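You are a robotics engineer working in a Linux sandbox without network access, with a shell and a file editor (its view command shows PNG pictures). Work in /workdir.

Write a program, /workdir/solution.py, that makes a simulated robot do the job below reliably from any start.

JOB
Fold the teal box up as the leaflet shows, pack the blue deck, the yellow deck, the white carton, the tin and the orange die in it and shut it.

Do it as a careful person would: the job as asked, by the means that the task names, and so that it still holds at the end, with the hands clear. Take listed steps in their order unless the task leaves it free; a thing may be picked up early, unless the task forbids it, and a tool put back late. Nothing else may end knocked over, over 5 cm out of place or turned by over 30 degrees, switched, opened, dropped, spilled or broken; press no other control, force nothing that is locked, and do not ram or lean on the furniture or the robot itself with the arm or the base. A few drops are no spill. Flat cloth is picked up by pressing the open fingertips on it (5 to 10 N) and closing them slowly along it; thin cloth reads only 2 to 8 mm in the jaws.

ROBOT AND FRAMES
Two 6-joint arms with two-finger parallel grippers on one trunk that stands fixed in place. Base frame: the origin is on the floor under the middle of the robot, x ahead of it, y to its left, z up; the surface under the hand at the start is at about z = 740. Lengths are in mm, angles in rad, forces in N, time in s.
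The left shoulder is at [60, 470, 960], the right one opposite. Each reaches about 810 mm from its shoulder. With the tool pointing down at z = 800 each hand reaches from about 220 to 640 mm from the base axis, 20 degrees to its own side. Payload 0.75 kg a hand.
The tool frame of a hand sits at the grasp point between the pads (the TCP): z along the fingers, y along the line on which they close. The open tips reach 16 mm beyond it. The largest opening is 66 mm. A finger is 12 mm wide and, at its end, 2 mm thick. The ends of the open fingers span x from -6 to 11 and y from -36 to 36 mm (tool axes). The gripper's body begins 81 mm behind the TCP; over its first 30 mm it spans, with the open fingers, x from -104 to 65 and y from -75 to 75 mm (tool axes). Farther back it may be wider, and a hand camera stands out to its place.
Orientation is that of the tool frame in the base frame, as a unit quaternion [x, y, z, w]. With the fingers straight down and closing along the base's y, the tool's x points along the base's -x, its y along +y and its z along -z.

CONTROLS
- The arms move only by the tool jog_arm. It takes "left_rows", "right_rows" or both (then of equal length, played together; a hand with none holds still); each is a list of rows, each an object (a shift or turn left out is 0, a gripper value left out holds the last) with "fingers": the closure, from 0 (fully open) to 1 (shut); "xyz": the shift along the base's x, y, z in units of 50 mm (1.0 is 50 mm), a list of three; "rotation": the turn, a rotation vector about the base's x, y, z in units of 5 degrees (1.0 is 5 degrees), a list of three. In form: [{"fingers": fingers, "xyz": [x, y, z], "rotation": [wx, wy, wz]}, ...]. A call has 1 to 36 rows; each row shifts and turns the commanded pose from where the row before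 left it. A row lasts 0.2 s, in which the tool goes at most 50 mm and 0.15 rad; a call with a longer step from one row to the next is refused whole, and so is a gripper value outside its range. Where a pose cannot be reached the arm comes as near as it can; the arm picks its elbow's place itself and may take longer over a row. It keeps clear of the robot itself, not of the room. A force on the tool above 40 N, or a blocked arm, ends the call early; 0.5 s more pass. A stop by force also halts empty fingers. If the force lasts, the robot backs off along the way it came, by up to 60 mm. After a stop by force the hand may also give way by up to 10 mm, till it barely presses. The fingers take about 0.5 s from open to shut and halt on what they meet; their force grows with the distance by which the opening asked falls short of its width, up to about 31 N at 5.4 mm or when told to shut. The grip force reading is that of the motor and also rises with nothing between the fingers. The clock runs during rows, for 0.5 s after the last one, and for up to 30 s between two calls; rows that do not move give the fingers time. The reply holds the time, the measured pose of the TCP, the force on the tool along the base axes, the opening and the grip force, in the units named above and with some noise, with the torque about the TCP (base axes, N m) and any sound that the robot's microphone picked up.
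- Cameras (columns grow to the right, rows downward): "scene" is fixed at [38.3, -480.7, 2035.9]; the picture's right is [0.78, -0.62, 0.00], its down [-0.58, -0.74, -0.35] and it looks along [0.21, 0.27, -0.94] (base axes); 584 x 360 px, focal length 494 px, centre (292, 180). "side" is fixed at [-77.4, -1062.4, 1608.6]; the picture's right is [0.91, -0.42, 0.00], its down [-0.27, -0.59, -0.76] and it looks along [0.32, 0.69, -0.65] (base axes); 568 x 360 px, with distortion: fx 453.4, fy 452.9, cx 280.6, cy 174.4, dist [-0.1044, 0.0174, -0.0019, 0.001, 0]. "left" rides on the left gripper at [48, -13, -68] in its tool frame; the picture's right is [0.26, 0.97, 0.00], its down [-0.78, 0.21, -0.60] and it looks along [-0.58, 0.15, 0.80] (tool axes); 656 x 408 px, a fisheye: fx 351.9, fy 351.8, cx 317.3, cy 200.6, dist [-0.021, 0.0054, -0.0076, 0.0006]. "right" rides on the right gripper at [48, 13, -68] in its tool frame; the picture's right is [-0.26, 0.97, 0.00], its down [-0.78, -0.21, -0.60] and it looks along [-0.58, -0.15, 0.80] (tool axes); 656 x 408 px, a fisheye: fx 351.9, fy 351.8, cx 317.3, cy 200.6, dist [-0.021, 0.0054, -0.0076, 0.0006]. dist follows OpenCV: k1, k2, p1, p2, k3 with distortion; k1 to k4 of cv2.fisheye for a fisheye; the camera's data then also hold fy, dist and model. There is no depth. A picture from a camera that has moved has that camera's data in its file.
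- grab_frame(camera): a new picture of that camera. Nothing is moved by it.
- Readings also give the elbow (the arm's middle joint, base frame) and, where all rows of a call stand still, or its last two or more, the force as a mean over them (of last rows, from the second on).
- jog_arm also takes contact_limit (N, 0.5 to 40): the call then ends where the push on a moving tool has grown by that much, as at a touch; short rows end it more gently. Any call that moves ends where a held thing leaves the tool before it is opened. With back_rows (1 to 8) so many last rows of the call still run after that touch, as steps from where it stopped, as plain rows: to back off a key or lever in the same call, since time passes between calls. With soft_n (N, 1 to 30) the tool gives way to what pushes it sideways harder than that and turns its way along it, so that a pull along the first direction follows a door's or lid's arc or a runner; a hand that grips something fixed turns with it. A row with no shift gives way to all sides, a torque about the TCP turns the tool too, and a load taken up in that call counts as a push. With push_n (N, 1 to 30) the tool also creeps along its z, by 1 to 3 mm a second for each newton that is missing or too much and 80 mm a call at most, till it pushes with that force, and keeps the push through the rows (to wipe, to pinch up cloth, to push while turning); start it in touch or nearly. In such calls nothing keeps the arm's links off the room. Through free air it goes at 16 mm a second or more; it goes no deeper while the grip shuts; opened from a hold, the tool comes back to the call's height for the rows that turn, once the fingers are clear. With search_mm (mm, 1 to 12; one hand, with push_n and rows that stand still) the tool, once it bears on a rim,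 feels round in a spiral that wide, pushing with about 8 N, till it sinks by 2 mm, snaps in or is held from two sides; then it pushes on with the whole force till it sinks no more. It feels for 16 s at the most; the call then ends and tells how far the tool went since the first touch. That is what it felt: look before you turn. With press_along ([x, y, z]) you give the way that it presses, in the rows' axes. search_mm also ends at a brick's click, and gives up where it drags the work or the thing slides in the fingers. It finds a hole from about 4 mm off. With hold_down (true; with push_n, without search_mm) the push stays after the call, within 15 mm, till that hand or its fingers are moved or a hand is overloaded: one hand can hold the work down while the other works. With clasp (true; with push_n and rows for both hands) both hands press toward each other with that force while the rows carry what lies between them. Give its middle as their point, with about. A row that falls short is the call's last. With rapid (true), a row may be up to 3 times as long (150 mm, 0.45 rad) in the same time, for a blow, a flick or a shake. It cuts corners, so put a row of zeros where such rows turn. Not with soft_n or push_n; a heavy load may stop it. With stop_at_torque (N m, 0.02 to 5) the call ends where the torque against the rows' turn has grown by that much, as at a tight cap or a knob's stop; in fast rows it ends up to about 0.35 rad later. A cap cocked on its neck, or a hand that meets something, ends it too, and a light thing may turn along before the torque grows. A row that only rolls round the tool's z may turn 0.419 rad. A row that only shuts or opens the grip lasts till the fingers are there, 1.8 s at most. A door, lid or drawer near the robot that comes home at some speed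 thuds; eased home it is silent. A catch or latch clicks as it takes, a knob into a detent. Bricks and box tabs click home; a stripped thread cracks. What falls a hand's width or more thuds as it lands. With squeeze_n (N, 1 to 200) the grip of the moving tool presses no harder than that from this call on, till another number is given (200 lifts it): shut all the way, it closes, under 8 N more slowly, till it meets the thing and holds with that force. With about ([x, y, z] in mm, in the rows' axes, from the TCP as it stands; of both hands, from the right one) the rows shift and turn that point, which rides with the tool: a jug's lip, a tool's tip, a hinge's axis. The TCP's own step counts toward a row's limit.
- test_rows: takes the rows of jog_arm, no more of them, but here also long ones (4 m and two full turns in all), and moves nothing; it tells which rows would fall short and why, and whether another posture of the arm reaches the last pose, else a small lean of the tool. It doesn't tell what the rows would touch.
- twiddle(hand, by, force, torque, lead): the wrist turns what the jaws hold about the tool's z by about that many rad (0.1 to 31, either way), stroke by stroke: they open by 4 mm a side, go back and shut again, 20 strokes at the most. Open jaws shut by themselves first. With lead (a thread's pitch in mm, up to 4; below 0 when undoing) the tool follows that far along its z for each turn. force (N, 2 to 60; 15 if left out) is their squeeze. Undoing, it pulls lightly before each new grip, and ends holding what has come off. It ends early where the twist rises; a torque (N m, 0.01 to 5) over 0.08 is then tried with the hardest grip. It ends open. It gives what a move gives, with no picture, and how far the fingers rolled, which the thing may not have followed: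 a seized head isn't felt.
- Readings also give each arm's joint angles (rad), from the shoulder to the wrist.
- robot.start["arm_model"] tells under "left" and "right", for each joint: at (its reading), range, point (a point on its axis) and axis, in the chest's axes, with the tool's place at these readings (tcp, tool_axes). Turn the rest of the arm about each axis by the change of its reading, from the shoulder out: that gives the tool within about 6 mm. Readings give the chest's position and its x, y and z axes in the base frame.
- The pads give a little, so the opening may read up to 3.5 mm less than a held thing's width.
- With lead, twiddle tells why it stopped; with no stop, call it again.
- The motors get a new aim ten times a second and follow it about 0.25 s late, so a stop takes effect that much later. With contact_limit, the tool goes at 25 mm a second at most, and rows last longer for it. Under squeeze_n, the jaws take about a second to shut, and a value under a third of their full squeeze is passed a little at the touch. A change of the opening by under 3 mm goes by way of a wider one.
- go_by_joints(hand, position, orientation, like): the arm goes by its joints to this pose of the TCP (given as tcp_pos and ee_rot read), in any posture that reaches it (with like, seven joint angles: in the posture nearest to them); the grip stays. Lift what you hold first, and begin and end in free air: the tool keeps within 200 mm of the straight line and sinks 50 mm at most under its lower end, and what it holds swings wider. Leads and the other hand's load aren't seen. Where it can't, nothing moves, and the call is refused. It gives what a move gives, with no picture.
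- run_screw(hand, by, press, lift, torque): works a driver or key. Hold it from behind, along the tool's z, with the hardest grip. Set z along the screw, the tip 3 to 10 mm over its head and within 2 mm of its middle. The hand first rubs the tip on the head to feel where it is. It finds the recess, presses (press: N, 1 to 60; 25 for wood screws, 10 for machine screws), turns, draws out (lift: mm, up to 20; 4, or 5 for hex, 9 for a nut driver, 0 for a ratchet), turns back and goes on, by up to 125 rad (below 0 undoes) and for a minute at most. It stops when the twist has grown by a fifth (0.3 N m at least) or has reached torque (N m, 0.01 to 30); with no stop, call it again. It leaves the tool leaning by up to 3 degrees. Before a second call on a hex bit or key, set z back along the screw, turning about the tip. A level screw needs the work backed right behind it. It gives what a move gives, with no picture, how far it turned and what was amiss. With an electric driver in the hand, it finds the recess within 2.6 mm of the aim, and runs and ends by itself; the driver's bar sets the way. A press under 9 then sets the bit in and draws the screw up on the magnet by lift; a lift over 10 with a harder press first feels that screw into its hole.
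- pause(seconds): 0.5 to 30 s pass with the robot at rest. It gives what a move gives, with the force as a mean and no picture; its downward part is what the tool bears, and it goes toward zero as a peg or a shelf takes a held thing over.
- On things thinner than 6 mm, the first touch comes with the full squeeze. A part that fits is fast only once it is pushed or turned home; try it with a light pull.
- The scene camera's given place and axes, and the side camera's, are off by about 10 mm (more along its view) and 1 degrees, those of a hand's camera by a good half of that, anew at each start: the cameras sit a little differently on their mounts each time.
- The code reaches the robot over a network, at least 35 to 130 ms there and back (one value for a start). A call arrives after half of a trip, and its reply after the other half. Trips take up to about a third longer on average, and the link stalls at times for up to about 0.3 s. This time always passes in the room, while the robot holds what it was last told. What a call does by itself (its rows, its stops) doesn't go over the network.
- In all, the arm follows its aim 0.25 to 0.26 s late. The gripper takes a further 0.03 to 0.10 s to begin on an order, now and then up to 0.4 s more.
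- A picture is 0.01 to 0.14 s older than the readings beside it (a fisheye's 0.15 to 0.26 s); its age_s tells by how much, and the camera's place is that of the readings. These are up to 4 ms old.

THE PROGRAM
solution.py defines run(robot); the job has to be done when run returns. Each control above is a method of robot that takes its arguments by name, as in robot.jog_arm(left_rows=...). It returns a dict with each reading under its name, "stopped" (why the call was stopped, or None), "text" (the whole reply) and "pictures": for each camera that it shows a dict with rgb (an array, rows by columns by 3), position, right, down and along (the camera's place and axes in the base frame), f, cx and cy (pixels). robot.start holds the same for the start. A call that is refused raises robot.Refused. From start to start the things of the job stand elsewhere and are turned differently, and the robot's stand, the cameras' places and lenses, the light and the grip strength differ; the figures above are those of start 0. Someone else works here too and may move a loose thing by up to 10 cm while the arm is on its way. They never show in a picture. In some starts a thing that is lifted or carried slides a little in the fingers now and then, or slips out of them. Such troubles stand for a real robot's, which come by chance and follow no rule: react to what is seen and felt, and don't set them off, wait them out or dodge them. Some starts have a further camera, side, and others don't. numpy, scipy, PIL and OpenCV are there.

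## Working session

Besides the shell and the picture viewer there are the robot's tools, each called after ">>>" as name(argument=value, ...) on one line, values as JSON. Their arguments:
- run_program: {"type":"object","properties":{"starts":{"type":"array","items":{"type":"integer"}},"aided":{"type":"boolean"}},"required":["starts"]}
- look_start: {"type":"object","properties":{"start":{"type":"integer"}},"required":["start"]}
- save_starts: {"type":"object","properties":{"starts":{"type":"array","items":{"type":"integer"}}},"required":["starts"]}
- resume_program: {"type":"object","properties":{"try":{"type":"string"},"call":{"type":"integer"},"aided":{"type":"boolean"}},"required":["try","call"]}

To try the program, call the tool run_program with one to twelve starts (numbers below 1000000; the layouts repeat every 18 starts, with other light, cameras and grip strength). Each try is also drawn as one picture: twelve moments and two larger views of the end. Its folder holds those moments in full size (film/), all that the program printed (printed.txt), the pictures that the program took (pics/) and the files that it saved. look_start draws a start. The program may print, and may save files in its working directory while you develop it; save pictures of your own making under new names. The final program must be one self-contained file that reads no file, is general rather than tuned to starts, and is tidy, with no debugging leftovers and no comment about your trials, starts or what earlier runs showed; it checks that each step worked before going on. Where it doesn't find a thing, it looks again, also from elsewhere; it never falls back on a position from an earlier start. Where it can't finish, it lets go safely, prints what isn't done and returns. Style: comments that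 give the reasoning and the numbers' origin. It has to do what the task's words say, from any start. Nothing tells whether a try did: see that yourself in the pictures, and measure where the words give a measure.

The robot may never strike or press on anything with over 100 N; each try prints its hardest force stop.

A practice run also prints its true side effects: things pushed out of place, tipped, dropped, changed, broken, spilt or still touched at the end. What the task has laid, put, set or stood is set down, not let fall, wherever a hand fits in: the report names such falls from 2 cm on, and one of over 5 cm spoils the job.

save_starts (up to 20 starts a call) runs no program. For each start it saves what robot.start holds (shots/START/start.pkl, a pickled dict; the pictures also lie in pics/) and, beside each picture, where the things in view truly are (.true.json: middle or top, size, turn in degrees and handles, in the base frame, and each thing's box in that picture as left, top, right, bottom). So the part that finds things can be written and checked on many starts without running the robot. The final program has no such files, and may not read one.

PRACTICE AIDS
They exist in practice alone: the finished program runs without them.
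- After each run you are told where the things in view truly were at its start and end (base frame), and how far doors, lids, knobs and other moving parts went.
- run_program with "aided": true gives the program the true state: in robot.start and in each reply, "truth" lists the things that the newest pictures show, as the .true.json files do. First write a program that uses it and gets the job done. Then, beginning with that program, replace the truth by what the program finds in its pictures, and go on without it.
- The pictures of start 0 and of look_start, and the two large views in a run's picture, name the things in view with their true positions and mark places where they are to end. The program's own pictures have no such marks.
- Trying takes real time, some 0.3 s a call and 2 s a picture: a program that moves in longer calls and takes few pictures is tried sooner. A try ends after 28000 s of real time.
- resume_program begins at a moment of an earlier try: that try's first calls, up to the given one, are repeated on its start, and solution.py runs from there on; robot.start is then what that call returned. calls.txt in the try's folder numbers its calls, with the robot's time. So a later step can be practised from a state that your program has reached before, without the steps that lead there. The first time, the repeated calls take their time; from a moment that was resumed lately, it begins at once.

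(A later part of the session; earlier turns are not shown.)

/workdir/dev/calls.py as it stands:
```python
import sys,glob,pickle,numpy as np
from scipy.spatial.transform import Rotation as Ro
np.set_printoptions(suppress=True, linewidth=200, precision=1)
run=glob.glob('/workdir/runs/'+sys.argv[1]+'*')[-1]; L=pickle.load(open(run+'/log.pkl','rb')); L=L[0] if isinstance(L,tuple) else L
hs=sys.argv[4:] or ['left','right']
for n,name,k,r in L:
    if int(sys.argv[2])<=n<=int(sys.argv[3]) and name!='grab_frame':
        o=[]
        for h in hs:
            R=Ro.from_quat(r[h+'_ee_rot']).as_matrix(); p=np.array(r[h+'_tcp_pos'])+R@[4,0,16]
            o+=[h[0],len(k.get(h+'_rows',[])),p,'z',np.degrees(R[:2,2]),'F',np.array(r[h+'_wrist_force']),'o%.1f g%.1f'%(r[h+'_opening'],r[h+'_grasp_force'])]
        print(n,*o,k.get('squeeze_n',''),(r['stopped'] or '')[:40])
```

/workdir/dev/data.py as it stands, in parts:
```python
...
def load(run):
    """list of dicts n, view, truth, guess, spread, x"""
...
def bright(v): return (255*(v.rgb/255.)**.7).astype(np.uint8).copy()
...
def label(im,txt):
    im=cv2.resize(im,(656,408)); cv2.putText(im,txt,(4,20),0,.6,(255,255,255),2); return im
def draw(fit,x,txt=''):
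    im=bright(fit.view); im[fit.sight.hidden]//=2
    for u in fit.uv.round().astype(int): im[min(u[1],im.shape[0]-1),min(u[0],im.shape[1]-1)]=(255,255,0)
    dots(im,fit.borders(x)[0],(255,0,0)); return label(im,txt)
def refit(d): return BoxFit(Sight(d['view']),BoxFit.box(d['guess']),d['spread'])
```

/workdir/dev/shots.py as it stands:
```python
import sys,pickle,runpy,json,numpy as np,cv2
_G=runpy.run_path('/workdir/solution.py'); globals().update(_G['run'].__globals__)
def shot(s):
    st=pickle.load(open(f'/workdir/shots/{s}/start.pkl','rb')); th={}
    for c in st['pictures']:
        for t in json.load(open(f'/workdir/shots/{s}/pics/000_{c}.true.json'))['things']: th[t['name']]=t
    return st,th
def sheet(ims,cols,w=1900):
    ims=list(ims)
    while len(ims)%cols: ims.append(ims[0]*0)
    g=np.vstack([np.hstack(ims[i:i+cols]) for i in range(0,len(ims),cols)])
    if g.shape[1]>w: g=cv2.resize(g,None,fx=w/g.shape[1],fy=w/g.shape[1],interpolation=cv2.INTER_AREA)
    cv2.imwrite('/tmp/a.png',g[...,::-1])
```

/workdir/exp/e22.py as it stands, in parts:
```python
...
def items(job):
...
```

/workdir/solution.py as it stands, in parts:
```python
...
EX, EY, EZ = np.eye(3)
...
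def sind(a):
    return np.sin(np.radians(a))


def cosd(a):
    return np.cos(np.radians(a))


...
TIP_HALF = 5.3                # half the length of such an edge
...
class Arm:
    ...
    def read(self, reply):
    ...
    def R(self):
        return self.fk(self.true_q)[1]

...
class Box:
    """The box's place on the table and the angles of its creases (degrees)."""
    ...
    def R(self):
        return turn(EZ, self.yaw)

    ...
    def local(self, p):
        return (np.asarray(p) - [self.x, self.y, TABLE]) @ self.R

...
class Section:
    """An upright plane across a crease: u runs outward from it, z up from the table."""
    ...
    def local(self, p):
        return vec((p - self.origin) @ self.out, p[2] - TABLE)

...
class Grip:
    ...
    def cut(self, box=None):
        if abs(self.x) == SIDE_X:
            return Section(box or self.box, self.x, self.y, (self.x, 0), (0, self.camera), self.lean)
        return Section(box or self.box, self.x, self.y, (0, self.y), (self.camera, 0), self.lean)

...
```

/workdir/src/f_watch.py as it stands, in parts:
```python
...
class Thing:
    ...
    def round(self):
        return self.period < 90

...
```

```bash
cd /workdir; for s in 4 9 14 15; do echo S$s; grep -B2 -A3 -E "I=1[01][0-9]|click" runs/066_start$s/trace.txt | head -20 | cut -c1-130; done; sed -n '/== raise_lid/,$p' runs/066_start15/trace.txt | cut -c1-170
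```

```text
S4
[308l -45,76,103 o66 SEE 0.97/1417 dz-2 e-1,-6,0 F-5 T+10 fe++6 | 399,-100,-1 F=52 I=59 fe+=81 ]
[313l -59,74,9 o39 F-5,6,0 | 399,-101,-2 F=76 T=15 I=94 fe+=97 ]
[315l -57,79,7 o38 F-5,3,12 | 400,-102,-2 F=70 I=102 fe+=87 ]
[318l -57,77,0 o39 F-1,0,9 | 400,-102,-2 T=32 I=87 ]
[321l -58,78,0 o38 F-3,3,5 | 399,-102,-2 T=24 I=95 ]
[324l -50,82,101 o66 SEE 0.84/1542 dz-3 e-1,-7,0 F-11 T+21 I-5 fe++8 | 397,-99,0 F=52 T=30 I=59 fe+=81 ]
[329l -59,74,8 o39 F-3,6,0 | 398,-101,-1 F=77 T=15 I=92 fe+=98 ]
[331l -59,80,6 o38 F-7,8,14 | 398,-101,-1 F=70 I=100 fe+=88 ]
[334l -58,79,0 o38 F-1,1,12 | 398,-101,-1 T=28 I=91 ]
[337l -59,79,1 o38 F-1,-2,5 | 398,-101,-1 T=24 I=94 ]
[340l -53,79,101 o66 SEE 0.88/1858 dz-2 e-1,-6,0 F-6 T+20 I-10 fe++9 | 396,-98,0 F=52 T=28 I=59 fe+=80 ]
S9
[274l -56,83,98 o66 SEE 0.86/1883 dz2 e6,-8,0 T+19 F-6 fe++7 | 390,-93,0 t3 I=55 T=32 F=52 fe+=80 B=3 ]
[279l -59,72,10 o27 F-1,3,3 | 391,-97,-1 fe-=89 I=88 T=66 F=87 fe+=89 B=0 ]
[281l -57,79,7 o8 F-2,2,16 | 391,-98,-1 I=109 T=72 ]
[284l -55,79,6 o9 F-2,3,18 | 391,-98,-2 ]
[287l -55,79,8 o8 F-4,6,21 | 391,-98,-1 ]
[290l -53,82,99 o66 SEE 0.86/1615 dz-1 e3,-5,0 fe++6 | 390,-97,-1 fe-=86 I=64 T=42 F=52 fe+=80 ]
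S14
  !! 332 row 15 (left): held thing left tool
[335l -53,71,21 o27 F-4,7,-1 | 393,-109,-3 F=87 T=69 fe-=89 I=75 fe+=90 B=0 ]
[337l -50,77,21 o8 F-2,3,12 | 394,-111,-3 I=111 ]
[340l -48,75,22 o11 F-2,5,15 | 395,-112,-4 I=102 ]
[343l -48,76,22 o9 F-4,8,16 | 395,-113,-4 I=112 ]
[346l -46,78,118 o66 SEE 0.92/1416 dz-1 e0,1,1 fe++6 | 393,-110,-3 F=52 T=48 fe-=86 I=64 fe+=81 ]
[351l -53,74,13 o39 F-4,8,2 | 394,-110,-3 F=73 T=17 I=102 fe+=95 ]
[353l -53,76,11 o38 F-1,-1,12 | 394,-110,-3 I=108 fe+=88 ]
[356l -53,74,5 o39 F0,-2,8 | 394,-110,-3 T=29 I=96 ]
[359l -56,76,5 o38 F-2,-2,10 | 392,-108,-2 T=24 I=102 be-=66 ]
[362l -53,79,104 o66 BLIND 0.47/955 dz2 e4,-8,0 F-23 T+17 fe++9 | 390,-103,-1 t4 F=52 T=31 I=64 fe+=81 B=4 ]
[364l -59,112,234 o66 SEE 0.93/886 dz0 e6,-4,0 I-7 | 390,-103,-1 t3 ]
FAILED the front wall would not roll over
S15
[267l -52,76,12 o18 F-2,1,16 | 391,-108,-3 I=79 ]
[270l -51,76,11 o18 F-1,3,20 | 391,-108,-3 ]
[273l -51,78,11 o13 F-4,6,23 | 391,-108,-3 T=72 I=100 ]
[276l -50,81,99 o66 SEE 0.86/1425 dz1 e-4,0,0 T-5 I+6 fe++6 | 390,-106,-2 F=52 T=56 I=54 fe+=81 ]
[281l -57,73,8 o40 F-4,6,0 | 391,-107,-3 F=74 T=26 I=86 fe+=96 ]
[283l -56,77,7 o38 F-3,1,8 | 391,-107,-3 T=18 I=98 fe+=87 ]
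--
[292l -53,85,99 o66 SEE 0.79/1210 dz3 e-1,-7,0 F-15 T+20 I+12 fe++10 | 389,-102,-1 t3 F=52 T=36 I=55 B=3 fe+=80 ]
[297l -54,74,11 o28 F-3,6,4 | 391,-108,-3 F=89 T=70 I=81 B=0 fe+=90 ]
[299l -51,82,10 o8 F-3,3,18 | 392,-110,-3 I=111 ]
[302l -54,83,3 o9 F0,0,8 | 391,-108,-2 T=74 I=106 ]
[305l -51,82,8 o8 F0,3,17 | 392,-110,-3 T=77 ]
[308l -56,80,100 o66 SEE 0.94/1250 dz0 e-4,2,0 T+6 I-6 | 392,-110,-3 I=102 ]
[311l -33,80,44 o0 F-5,3,22 | 392,-109,-3 ]
  !! 312  heard: click, click
[313l -52,83,99 o66 SEE 0.92/1229 dz0 e-3,1,0 | 392,-109,-3 T=80 I=99 ]
[316l -31,79,44 o0 F-5,8,23 | 392,-109,-3 fe-=90 ]
[320r -38,-84,259 o66 SEE 0.88/1075 dz-0 e4,1,1 | 392,-110,-3 s+=89 ]
== raise_lid 358 t=1050
[368r 81,-118,157 o2 F5,2,0 | 401,-102,0 w+=128 P=-8 L=5 ]
[371r -15,-192,302 o66 SEE 0.87/674 dz-0 e4,1,0 B-6 | 401,-102,0 ]
  !! 374 row 9 (right): held thing left tool
  !! 376 row 4 (right): held thing left tool
[379r 71,-193,107 o15 F1,1,1 | 398,-105,-2 w+=143 P=1 L=0 ]
[382r 2,-191,311 o66 SEE 0.86/622 dz-2 e4,3,0 B-6 | 398,-105,-2 ]
  !! 386 row 11 (right): held thing left tool
  !! 387 row 1 (right): held thing left tool
[389r 69,-191,109 o14 F1,0,1 | 394,-107,-3 w+=150 ]
[392r -4,-192,312 o64 SEE 0.88/611 dz-1 e4,2,1 B-6 | 396,-106,-2 ]
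[400r -79,-113,157 o2 F1,3,0 | 396,-106,-3 P=-11 L=4 w-=127 ]
[403r -89,-201,302 o65 SEE 0.81/1066 dz2 e3,3,0 B-6 | 398,-105,-1 ]
  !! 407 row 1 (right): held thing left tool
[409r -63,-189,104 o14 F-1,0,1 | 416,-94,5 P=1 L=1 w-=86 ]
[412r -102,-198,304 o66 SEE 0.83/1311 dz1 e4,1,1 B-6 | 407,-100,1 ]
  !! 416 row 14 (right): held thing left tool
[418r -62,-187,107 o15 F1,0,2 | 410,-101,1 t8 L=19 ]
[421r -80,-196,309 o66 SEE 0.68/846 dz2 e0,2,0 B+11 | 409,-101,1 t8 B=23 ]
  !! 427 row 5 (right): held thing left tool
  !! 428 row 3 (right): held thing left tool
  !! 429 row 2 (right): held thing left tool
[431r -61,-195,100 o14 F1,0,1 | 416,-97,2 t11 w-=161 ]
[434r -86,-198,308 o64 BLIND 0.55/738 dz4 e-2,0,0 B+14 | 416,-97,2 t11 B=18 ]
[437r -137,-235,276 o64 BLIND 0.58/996 dz-2 e-1,7,-2 B+13 | 416,-97,1 t11 ]
[440r -110,-201,292 o64 BLIND 0.40/598 dz-0 e10,-3,-5 B+14 | 416,-97,1 t11 ]
[443r -112,-226,289 o64 BLIND 0.50/635 dz1 e2,3,-3 B+12 | 416,-97,1 t11 ]
[446r -178,-262,236 o64 BLIND 0.53/963 dz-1 e-2,2,-1 B+9 | 416,-97,1 t11 ]
FAILED the box can't be seen well
```

```bash
cd /workdir; for s in 0 1 4 5 6 14 15; do echo S$s; sed -n '/== make_room/,/== side_walls/p' runs/066_start$s/trace.txt | sed -E 's/\[[0-9]+r [^|]*\|/[/; s/force on tool passed its limit at//; s/\(readings.*//' | tr '\n' ' ' | cut -c1-1200; echo; done
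```

```text
S0
== make_room 25 t=53 [ 360,-231,0 ] . . . . . b21 r25:-7/0 r41:-8/0 r41:-8/0 r42:-8/0 [ 352,-232,0 ] . . . . b21 r26:-8/0 r42:-0/5 r56:1/5 [ 351,-232,-2 s+=22 ] meet-1 r52:-1/7 r89:-4/3 [ 323,-232,-2 s+=36 ] meet-3 r68:-7/0 r96:-8/0 [ 319,-232,-2 s+=73 ] g1.8 [ 398,-215,1 s+=82 ] [ 398,-215,1 ] . . b15 r25:-1/8   !! 100 row 2 (right):  40 N  slipped [ 396,-213,2 s-=8 ] meet1 r51:1/5 r63:2/4 [ 402,-213,1 s-=26 ] meet-2 r58:1/8 r96:-8/0 [ 410,-211,1 s-=73 ] g1.9 [ 378,-212,1 s-=81 ] == side_walls 131 t=402 

S1
== make_room 25 t=53 [ 392,-216,-24 ] . . . . . . . b15 slipped [ 391,-218,-24 ] . . . . b19 r25:-7/0 r41:-8/0 r42:-5/0 r43:-8/0 [ 387,-219,-25 ] . . . . b20 r25:-7/0 r41:-8/0 r42:-6/0 r39:-7/0 [ 382,-219,-26 s+=8 ] meet-1 r49:0/5 r62:1/4 [ 377,-217,-26 s+=23 ] meet-6 r56:0/5 r90:-9/0 [ 368,-213,-27 s+=69 ] g1.8 [ 400,-191,0 s+=82 ] [ 400,-191,0 ] . . b15 r25:-0/7 r43:-1/6 r54:0/6 r61:1/6 [ 412,-187,0 s-=25 ] meet-3 r58:1/5 r96:-9/0 [ 425,-186,0 s-=72 ] g1.9 [ 385,-191,0 s-=81 ] == side_walls 147 t=492 

S4
== make_room 25 t=54 [ 440,-49,18 ] [ 378,-158,21 ] [ 378,-158,21 ] [ 371,-169,22 ] [ 371,-169,22 ] [ 369,-172,22 ] [ 369,-172,22 ] . . . . . . . b21 r23:-7/0 r36:-9/0 r34:-9/0 r33:-8/0 [ 361,-176,23 ] . . . . b16 r24:-0/8 r40:-1/5 r50:-1/9 r53:-0/6 [ 353,-180,23 s+=23 ] meet-3 r52:0/6 r87:-8/1 [ 349,-183,22 s+=71 ] g1.7 [ 439,-175,-1 s+=82 ] [ 439,-175,-1 ] . . . b22 r27:-7/0 r43:-8/0 r43:-1/5 r57:1/6 [ 450,-170,-1 s-=22 ] meet-0 r55:1/4 r93:-8/0 [ 455,-167,-1 s-=72 ] g1.7 [ 384,-173,0 s-=82 ] == side_walls 155 t=434 

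S5
board [417.3 148.4] -3 <blue 0.85  e2,11,-2 > <yell 0.87  e0,11,-2 > <whit 0.89  e-2,17,0 > <tin 0.91  e2,15,0 > <oran 0.84  e0,18,13 > edge 230 == make_room 33 t=79 [ 368,-314,2 ] . . . . . . b21 r24:-8/0 r40:-8/0 r37:-8/0 r37:-8/0 [ 359,-316,2 ] . . . . . . b20 r23:-8/0 r39:-8/0 r38:-8/0 r35:-8/0 [ 353,-317,2 ] . . . . . b20 r24:-8/0 r41:-8/0 r41:-8/0 r41:-8/0 [ 348,-317,2 ] . . . . . b21 r25:-7/0 r41:-7/0 r41:-6/0 r42:-8/0 [ 344,-319,2 ] . . . . . . b19 r23:-8/0 r39:-8/0 r39:-9/0 r39:-5/0 [ 338,-320,2 ] . . . . . . b21 r24:-8/0 r40:-8/0 r40:-4/0 r41:-8/0 [ 333,-322,2 ] . . . . . . b21 r24:-7/0 r40:-8/0 r38:-9/0 r39:-8/0 [ 325,-324,2 ] . . . . b16 r24:-7/0 r39:-8/0 r39:-7/0 r40:-8/0 [ 320,-325,1 ] . . . .   !! 208 row 2 (right):  40 N  slipped [ 326,-324,0 ] meet0 r44:-5/0 r43:-2/6 r56:-1/6 [ 314,-324,0 s+=26 ] FAILED a side wall would not stay up 

S6
== make_room 25 t=53 [ 324,-101,1 ] .   !! 35 row 16 (right):  40 N  slipped [ 329,-101,1 ] . . . . . b21 r25:-8/0 r41:-9/0 r42:-8/0 r42:-9/0 [ 325,-103,1 ] . . . . b22 r26:-6/0 r42:-7/0 r41:-8/0 r42:-8/0 [ 319,-106,0 ] . . . . . b21 r25:-8/0 r41:-9/0 r41:-8/0 r41:-8/0 [ 316,-108,0 ] . . . . . b20 r24:-8/0 r41:-8/0 r41:-7/0 r40:-9/0 [ 311,-110,0 ] . . . . b16 r24:-8/0 r39:-8/0 r39:-8/0 r40:-8/0 [ 308,-111,-1 ] . . . b15 r24:-8/0 r39:-8/0 r40:-4/0 r40:-8/0 [ 306,-112,0 ] . . . . . b22 r25:-7/0 r42:-8/0 r38:-2/5 r49:1/4 [ 292,-115,-2 s+=15 ] meet1 r60:1/5 [ 291,-115,-1 ] meet-2 r48:0/6 r82:-2/3   !! 193 row 19 (right): held thing left tool [ 265,-114,-1 s+=68 ] FAILED a side wall would not stay up 

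S14
== make_room 25 t=53 [ 361,-93,-22 ] [ 367,-160,-22 ] [ 367,-160,-22 ] . . . b16 r24:-8/0 r40:-8/0 r40:-8/0 r41:-7/0 [ 361,-158,-22 ] . . . . b20 r25:-8/0 r42:-8/0 r42:-8/0 r43:-8/0 [ 361,-158,-22 ] . . . . . b21 r25:-7/0 r41:-1/7 r55:0/4 r64:2/6 [ 356,-158,-23 s+=19 ] meet-0 r50:1/7 r86:-5/8 [ 336,-151,-23 s+=37 ] meet-4 r69:-5/2 r96:-8/0 [ 331,-150,-23 s+=72 ] g1.6 [ 395,-177,-1 s+=82 ] [ 395,-177,-1 ] . . . . b22 r26:-9/0 r42:-9/0 r42:-9/0 r42:-8/0 [ 404,-175,-3 ] . . . b20 r26:-5/0 r42:-9/0 r43:-8/0 r43:-9/0 [ 412,-173,-4 ] meet1 r45:-7/0 r45:-2/6 r57:0/6 [ 420,-174,-6 s-=25 ] meet-3 r56:1/5 r92:-9/0 [ 427,-173,-7 s-=73 ] g2.2 [ 379,-183,-1 s-=82 ] == side_walls 184 t=577 

S15
== make_room 25 t=54 [ 357,-189,-35 ] . . . . b20 r25:-8/0 r41:-8/0 r41:-8/0 r42:-8/0 [ 354,-188,-35 ] . . . . b18 r25:-8/0 r42:-8/0 r42:-7/0 r42:-4/0 [ 355,-190,-35 ] . . . b16 r24:-8/0 r41:-7/0 r41:-4/0 r43:-8/0 [ 356,-190,-36 ] . . . . . b21 r25:-8/0 r39:-8/0 r38:-8/0 r39:-1/5 [ 350,-187,-37 s+=14 ] meet-2 r54:1/5 r63:1/6 [ 345,-184,-37 s+=26 ] meet-2 r59:1/6 r96:-9/0 [ 339,-179,-37 s+=69 ] g1.8 [ 395,-172,-1 s+=81 ] [ 395,-172,-1 ] . . . b22 r27:-1/7 r48:-0/5 r60:1/8 [ 400,-168,-1 s-=26 ] meet-1 r59:1/5 r96:-9/0 [ 408,-166,-1 s-=73 ] g1.8 [ 378,-180,-1 s-=81 ] == side_walls 157 t=500 
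```

```bash
cd /workdir; cat > dev/tips.py <<'E'
# tips.py RUN hand cutx cuty outx outy from to : fingertips in a section of the last seen box
import sys,glob,pickle,runpy,numpy as np
G=runpy.run_path('/workdir/solution.py'); globals().update(G['run'].__globals__)
run=glob.glob('/workdir/runs/'+sys.argv[1])[-1]; log,views=pickle.load(open(run+'/log.pkl','rb'))
job=pickle.load(open(sorted(glob.glob(run+'/ck_*.pkl'))[0],'rb'))[2]; h=sys.argv[2]; arm=job.rig.arms[h]
cx,cy,ox,oy,a,b=map(float,sys.argv[3:9])
for n,name,k,r in log:
    if not(a<=n<=b) or name=='grab_frame': continue
    v=[v for v in views if v['n']<n and 'x' in v][-1]; box=Box(*v['x'][:3]); cut=Section(box,cx,cy,(ox,oy),(0,1)); arm.read(r)
    y=arm.R[:,1]*np.sign(arm.R[:,1]@cut.out); along=np.cross(cut.out,EZ); lean=np.degrees(np.arcsin(arm.R[:,2]@along)); dz=TIP_HALF*abs(sind(lean))
    o,i=(cut.local(arm.p+s*y*arm.opening/2)-[0,dz] for s in (1,-1))
    print(n,'rows%d'%len(k.get(h+'_rows',[])),'out',o,'in',i,'tilt %.1f lean %.0f yaw %.0f'%(np.degrees(np.arcsin(y[2])),lean,np.degrees(np.arcsin(y@along))),'F',np.array([arm.force@cut.out,arm.force[2]]),'o%.1f g%.1f'%(arm.opening,arm.grip),k.get('squeeze_n',''),(r['stopped'] or '')[11:40])
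E
grep -o "^\[[0-9]*r\|\[[0-9]*r" runs/066_start5/trace.txt | tr '\n' ' '; echo; python3 dev/tips.py 066_start5 right 96.5 0 1 0 58 78; echo;  python3 dev/tips.py 065_start2 right -96.5 0 -1 0 96 106; echo; python3 dev/tips.py 065_start2 right 96.5 0 1 0 59 70
```

```text
[35r [55r [75r [93r [111r [133r [155r [176r [197r [210r [221r 
58 rows3 out [51.2 -0.8] in [-13.6   4.6] tilt -4.8 lean 0 yaw 0 F [-1.9 23.6] o65.0 g0.0 4.5 
59 rows12 out [50.9 -0.5] in [-3.7  2.9] tilt -3.6 lean 0 yaw -0 F [-4.3 19.7] o54.7 g0.1  
60 rows16 out [51.1 -0.6] in [-3.2  2.4] tilt -3.1 lean 0 yaw -0 F [-5.7 20. ] o54.4 g0.1  
61 rows17 out [49.7 -0.7] in [-6.6  1.9] tilt -2.7 lean 0 yaw -0 F [-6.5 22.1] o56.4 g3.2  
62 rows18 out [49.1 -0.7] in [-9.6  1.9] tilt -2.5 lean 0 yaw -0 F [-7.4 23.3] o58.8 g2.6  
63 rows19 out [48.6 -0.7] in [-14.3   1.9] tilt -2.3 lean 1 yaw -0 F [-10.1  24.9] o63.0 g2.3  
64 rows19 out [50. -0.] in [-13.4   1.7] tilt -1.5 lean 0 yaw -0 F [-8.  26.4] o63.4 g3.9  
65 rows13 out [49.2  4.6] in [-13.7   2.2] tilt 2.1 lean 0 yaw -0 F [ 6.  12.8] o62.9 g5.4 8 
66 rows8 out [36.7 17.2] in [-15.3   2.8] tilt 15.5 lean 0 yaw 0 F [ 4.3 14.6] o54.0 g0.1 7 
67 rows14 out [44.3  2.4] in [-18.9   2.1] tilt 0.3 lean -0 yaw -0 F [ 3.8 15.3] o63.2 g6.6 5 
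68 rows12 out [28.  23.9] in [-19.5   3.2] tilt 23.5 lean 0 yaw 1 F [ 2.7 14.7] o51.8 g0.0 7 
69 rows16 out [39.2  2.5] in [-21.3   2.2] tilt 0.3 lean -0 yaw -0 F [ 2.5 14.2] o60.5 g5.0 5 
70 rows13 out [23.4 22.8] in [-22.    3.2] tilt 23.4 lean -0 yaw 0 F [ 6.  12.5] o49.4 g0.1 7 
71 rows18 out [31.8  2.4] in [-23.3   2.1] tilt 0.3 lean 0 yaw 0 F [ 3.2 15. ] o55.1 g0.6 5 
72 rows14 out [15.5 21.3] in [-25.8   3.2] tilt 23.7 lean 0 yaw 0 F [ 3.7 12.8] o45.1 g0.0 7 
73 rows12 out [37.1  7.6] in [-27.8   2.3] tilt 4.7 lean 0 yaw -0 F [-3.4 18.6] o65.1 g0.6  
74 rows10 out [38.1 77.6] in [-26.8  72.4] tilt 4.6 lean 0 yaw -0 F [-0.4 -2.1] o65.1 g0.0  
76 rows10 out [52.4  5.8] in [-12.5  11.1] tilt -4.7 lean -0 yaw -0 F [0.7 1.7] o65.1 g0.0  
77 rows3 out [50.  -0.7] in [-13.4   4.6] tilt -4.8 lean 1 yaw 0 F [-2.6 23.1] o63.7 g0.2 4.5 
78 rows12 out [50.3 -0.8] in [-4.   2.4] tilt -3.5 lean 1 yaw 0 F [-7.1 20.3] o54.4 g0.1  

96 rows9 out [51.3  4.9] in [-14.4   9.8] tilt -4.3 lean -0 yaw -0 F [0.7 1.6] o65.8 g0.1  
97 rows4 out [44.7  7.3] in [-20.9  12.8] tilt -4.8 lean 0 yaw 0 F [-0.4  1.5] o65.8 g0.0  
98 rows3 out [50.1  5. ] in [-15.6   9.7] tilt -4.1 lean -0 yaw -0 F [-0.1  0.9] o65.8 g0.0  
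99 rows4 out [46.8  4.9] in [-18.8  10.3] tilt -4.7 lean 0 yaw -0 F [-0.8  1.8] o65.8 g0.0  
100 rows3 out [49.   0.3] in [-16.6   5. ] tilt -4.1 lean -0 yaw 0 F [ 2.1 21.4] o65.8 g0.1 4.5 
101 rows13 out [48.8  0.3] in [-9.5  3.3] tilt -3.0 lean -0 yaw 0 F [-1.1 10.2] o58.4 g5.3  
102 rows11 out [48.4  2.8] in [-9.4  3.1] tilt -0.4 lean -1 yaw 0 F [ 8.3 24.7] o57.8 g6.1 8 
103 rows9 out [43.7 19.5] in [-9.8  3. ] tilt 17.1 lean -1 yaw 0 F [ 9.2 26.4] o55.9 g5.1 7 
104 rows14 out [42.7  1.6] in [-14.2   3.2] tilt -1.6 lean -1 yaw 0 F [ 5.1 20.6] o56.9 g6.1 5 
105 rows13 out [33.6 25.5] in [-14.7   3.3] tilt 24.7 lean -1 yaw 0 F [ 9.3 25.1] o53.2 g7.0 7 
106 rows18 out [36.7  2.5] in [-18.3   3.2] tilt -0.8 lean -0 yaw -0 F [ 5.5 20.4] o55.0 g4.8 5 

59 rows3 out [47.9  5.5] in [-17.7  10.3] tilt -4.2 lean -0 yaw -0 F [1. 1.] o65.8 g0.1  
60 rows4 out [50.6  7.2] in [-15.   12.4] tilt -4.6 lean -0 yaw 0 F [-1.1  1. ] o65.8 g0.1  
61 rows3 out [47.1  3. ] in [-18.5   8.7] tilt -5.0 lean 1 yaw -0 F [-3.2  1.3] o65.8 g0.1  
62 rows4 out [54.4  8. ] in [-11.2  12.6] tilt -4.0 lean -1 yaw 0 F [0.5 1.9] o65.8 g0.0  
63 rows5 out [51.4  0.2] in [-13.3   5.2] tilt -4.4 lean 0 yaw 0 F [-0.8 22. ] o64.9 g0.0 4.5 
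64 rows12 out [51.3  0.3] in [-2.2  3.3] tilt -3.3 lean 1 yaw 0 F [-1.2 23.5] o53.6 g0.1  
65 rows16 out [51.4  0.2] in [-4.4  2.8] tilt -2.7 lean 0 yaw 0 F [-2.3 21. ] o55.9 g1.8  
66 rows17 out [50.8  0.4] in [-6.9  3. ] tilt -2.6 lean 1 yaw 0 F [-3.4 22.9] o57.8 g3.8  
67 rows11 out [50.4  3.3] in [-7.2  3. ] tilt 0.3 lean 0 yaw 0 F [ 7.1 13.6] o57.6 g6.6 8 
68 rows8 out [43.4 18.9] in [-10.3   3.6] tilt 15.9 lean 0 yaw 1 F [ 8.3 14.7] o55.9 g5.4 7 
69 rows14 out [42.8  1.3] in [-14.5   2.9] tilt -1.6 lean 1 yaw 0 F [ 2.4 16.8] o57.4 g6.7 5 
70 rows13 out [34.4 25.9] in [-14.9   4.2] tilt 23.8 lean 0 yaw 1 F [ 6.9 17.1] o53.9 g4.0 7 
```

```bash
cd /workdir; cat > dev/tab.py <<'E'
import sys,glob,pickle,runpy,numpy as np
G=runpy.run_path('/workdir/solution.py'); globals().update(G['run'].__globals__)
for pat in sys.argv[1:]:
  for run in sorted(glob.glob('/workdir/runs/'+pat)):
    log,views=pickle.load(open(run+'/log.pkl','rb')); out=[]; last=None
    for v in views:
        t=v['truth']; k=['teal box '+n for n in ('front wall','wall top','inner wall')]
        if not all(n in t for n in k): continue
        F,T,I=(t[n]['now'] for n in k)
        if F+T+I<245: continue
        r=[r for n,name,_,r in log if n<v['n'] and name!='grab_frame'][-1]; ck=sum(r['text'].count('click') for n,_,_,r in log if n<v['n'])
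        u=43*cosd(F)+7*cosd(F+T)+43.8*cosd(F+T+I); z=1.25+43*sind(F)+7*sind(F+T)+43.8*sind(F+T+I)
        s='%d:F%.1f T%.1f I%.1f u%.1f z%.1f o%.1f g%.0f%s'%(v['n'],F,T,I,u,z,r['left_opening'],r['left_grasp_force'],'*' if ck else '')
        out.append(s)
        if ck and len([o for o in out if '*' in o])>2: break
    if out: print(run[-11:],*out,sep='\n   ')
E
python3 dev/tab.py '065_*' 066_start9 066_start14 066_start15 | awk '!/o1[5-9]|o2[0-9]|o3[0-9]/'
```

```text
/065_start0
   167:F90.0 T69.8 I110.3 u-6.5 z2.9 o8.7 g16
/065_start2
   208:F90.0 T70.8 I109.4 u-6.5 z2.8 o8.5 g18
   210:F89.7 T69.9 I108.1 u-8.1 z2.9 o65.9 g0
/065_start7
   190:F89.6 T81.2 I99.3 u-6.5 z1.6 o8.4 g20*
   192:F89.4 T80.9 I98.0 u-7.7 z1.6 o65.9 g0*
   197:F90.0 T80.9 I98.0 u-7.8 z1.6 o0.1 g26*
/066_start9
   281:F90.0 T71.6 I108.6 u-6.5 z2.7 o8.3 g33
   284:F90.0 T71.6 I108.6 u-6.5 z2.7 o8.7 g16
   287:F90.0 T69.7 I110.3 u-6.6 z2.9 o8.4 g24
066_start14
   253:F90.3 T97.0 I58.2 u-25.3 z3.5 o14.9 g32
   337:F90.3 T69.4 I110.6 u-6.6 z2.9 o8.3 g32
   340:F89.7 T70.6 I102.4 u-11.9 z3.2 o11.3 g10
   343:F90.3 T68.4 I111.6 u-6.5 z3.0 o8.8 g23
066_start15
   273:F89.5 T71.8 I100.2 u-12.7 z3.2 o13.0 g18
   299:F90.4 T69.2 I110.9 u-6.5 z2.9 o8.2 g34
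   302:F89.8 T73.8 I106.5 u-6.5 z2.4 o9.0 g8
   305:F90.2 T76.8 I103.6 u-6.5 z2.0 o8.4 g21
   308:F89.5 T76.3 I102.5 u-7.7 z2.2 o65.7 g0
   311:F89.6 T78.2 I100.7 u-7.7 z1.9 o0.0 g26
   313:F89.4 T80.0 I98.9 u-7.7 z1.8 o66.1 g0*
   316:F90.6 T80.0 I98.9 u-7.7 z1.6 o0.2 g23*
   320:F90.6 T80.0 I98.9 u-7.7 z1.6 o0.2 g23*
```

```bash
cd /workdir; cat dev/data.py | head -50; python3 dev/calls.py 066_start15 402 411 | cut -c1-200; python3 - <<'E'
exec(open('/workdir/dev/data.py').read())
D=load('066_start15'); ims=[]
for n in (371,403,409,412):
    d=[d for d in D if d['n']==n][0]
    if 'x' in d:
        f=refit(d); ims.append(draw(f,d['x'],str(n))); print(n,d['x'].round(1),{k[9:]:round(t['now']) for k,t in d['truth'].items() if 'now' in t and ('lid' in k or 'back wall' in k)})
    else: ims.append(label(bright(d['view'].rgb),str(n)))
sheet(ims,2)
E
```

```text
exec(open('/workdir/dev/shots.py').read())
import glob,os
def load(run):
    """list of dicts n, view, truth, guess, spread, x"""
    run=sorted(glob.glob('/workdir/runs/'+run))[-1]
    log,views=pickle.load(open(run+'/log.pkl','rb'))
    fs=[f for f in sorted(glob.glob(run+'/pics/*.png'),key=lambda f:int(os.path.basename(f).split('_')[0])) if '/000_' not in f]
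    for d,f in zip(views,fs[-len(views):]):
        v=View.__new__(View); v.__dict__.update(d['view']); assert v.name in f
        v.rgb=cv2.imread(f)[...,::-1].copy(); d['view']=v
    return views
def bright(v): return (255*(v.rgb/255.)**.7).astype(np.uint8).copy()
def dots(im,uv,c):
    for u in uv: cv2.circle(im,tuple(np.round(u).astype(int).tolist()),1,c,-1)
def label(im,txt):
    im=cv2.resize(im,(656,408)); cv2.putText(im,txt,(4,20),0,.6,(255,255,255),2); return im
def draw(fit,x,txt=''):
    im=bright(fit.view); im[fit.sight.hidden]//=2
    for u in fit.uv.round().astype(int): im[min(u[1],im.shape[0]-1),min(u[0],im.shape[1]-1)]=(255,255,0)
    dots(im,fit.borders(x)[0],(255,0,0)); return label(im,txt)
def refit(d): return BoxFit(Sight(d['view']),BoxFit.box(d['guess']),d['spread'])
402 l 0 [356.8 -27.7 759.9] z [ 9.6 -3. ] F [-0.1 -0.4 -0.1] o8.4 g32.7 r 21 [ 305.5 -306.6 1039.1] z [2.1 2.1] F [-2.4 -1.8 -1.1] o65.4 g0.1  
404 l 0 [357.  -27.5 759.9] z [ 9.6 -3. ] F [ 0.8  0.1 -0.5] o8.4 g33.4 r 25 [ 308.  -286.9  845.8] z [ 8.  45.9] F [0.8 1.2 2.5] o65.4 g0.1  
405 l 0 [357.  -27.5 759.9] z [ 9.6 -3. ] F [-0.1  0.1 -0.4] o8.4 g33.1 r 4 [ 311.5 -286.6  849.1] z [ 8.5 46. ] F [ 0.2 -1.2  0.9] o65.4 g0.1  
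406 l 0 [359.5 -27.  762.1] z [ 9.7 -3.2] F [0.2 0.7 0. ] o8.5 g33.1 r 4 [ 308.4 -284.9  850.9] z [ 8.5 45.9] F [ 0.5 -0.2 -2.4] o14.0 g1.3 200 
407 l 0 [360.5 -26.3 761.9] z [ 9.7 -3.1] F [0.6 0.2 0.1] o8.5 g33.1 r 28 [ 307.3 -284.2  851.6] z [ 8.2 46. ] F [-1.5  0.3  0.4] o13.9 g0.3  stopped in row 1 (right hand): the held 
408 l 0 [366.5 -22.5 761.6] z [ 9.6 -2.9] F [ 1.4 -0.3 -0.1] o8.9 g33.0 r 27 [ 329.9 -292.7  843.2] z [12.1 40.2] F [-1.   0.1  1.4] o13.9 g0.2  
410 l 0 [363.4 -24.7 762. ] z [ 9.7 -3.2] F [-0.2 -0.4  0.5] o8.6 g32.9 r 13 [ 333.  -353.5  926.5] z [12.4 40.3] F [ 0.3  0.8 -2.6] o56.4 g0.0  
411 l 0 [363.1 -24.7 762. ] z [ 9.7 -3.1] F [ 0.7  0.  -0.3] o8.6 g33.2 r 15 [ 312.7 -304.4 1040.8] z [2.8 1.9] F [-2.  -1.7 -1.9] o66.0 g0.0  
371 [ 405.  -100.6    0.3   -0.5   -0.3    0.1   89.5   83.    96.    34.7    7.3   -1.    91.2   89.5   92.9   70.1   88.5   89.5   90.     0. ] {'back wall': 40}
403 [ 401.4 -102.3   -0.6    1.7   -0.1    0.2   89.5   83.    96.    35.4    8.    -0.9   91.3   89.5   93.    86.7   88.6   89.5   91.    69.8] {'back wall': 41}Traceback (most recent call last):
  File "<stdin>", line 7, in <module>
  File "<string>", line 12, in bright
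AttributeError: 'numpy.ndarray' object has no attribute 'rgb'
```

View /tmp/a.png

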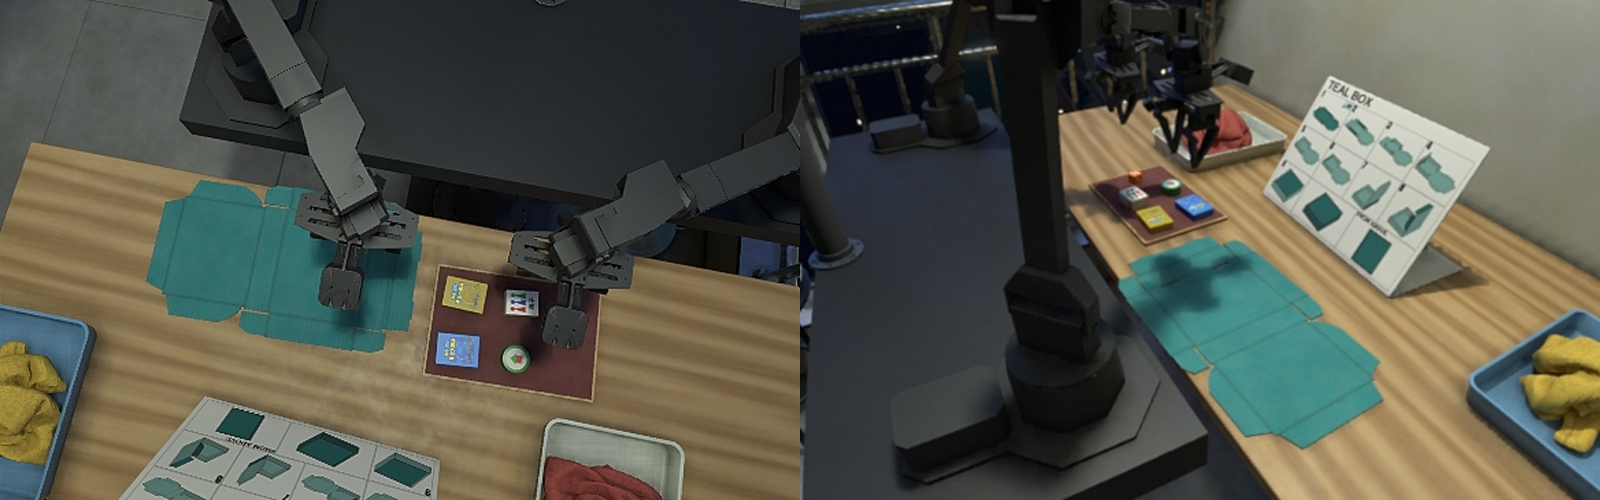

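```bash
cd /workdir; wc -l src/*.py dev/devtools.py; cat build.sh; cat exp/all.py
```

```text
  127 src/a_base.py
  216 src/b_arm.py
  139 src/c_rig.py
   96 src/d_box.py
  359 src/e_see.py
  203 src/f_watch.py
  201 src/g_fold.py
  573 src/h_job.py
   97 dev/devtools.py
 2011 total
#!/bin/bash
cd /workdir; cat src/[a-y]_*.py dev/devtools.py "$1" > solution.py; python3 -m py_compile solution.py

ALL=('calibrate','make_room','side_walls','ears','front_wall','back_ears','raise_lid','wings','flap','set_down','pack','shut','finish')
def run(robot):
    steps(begin(robot),*ALL)
```

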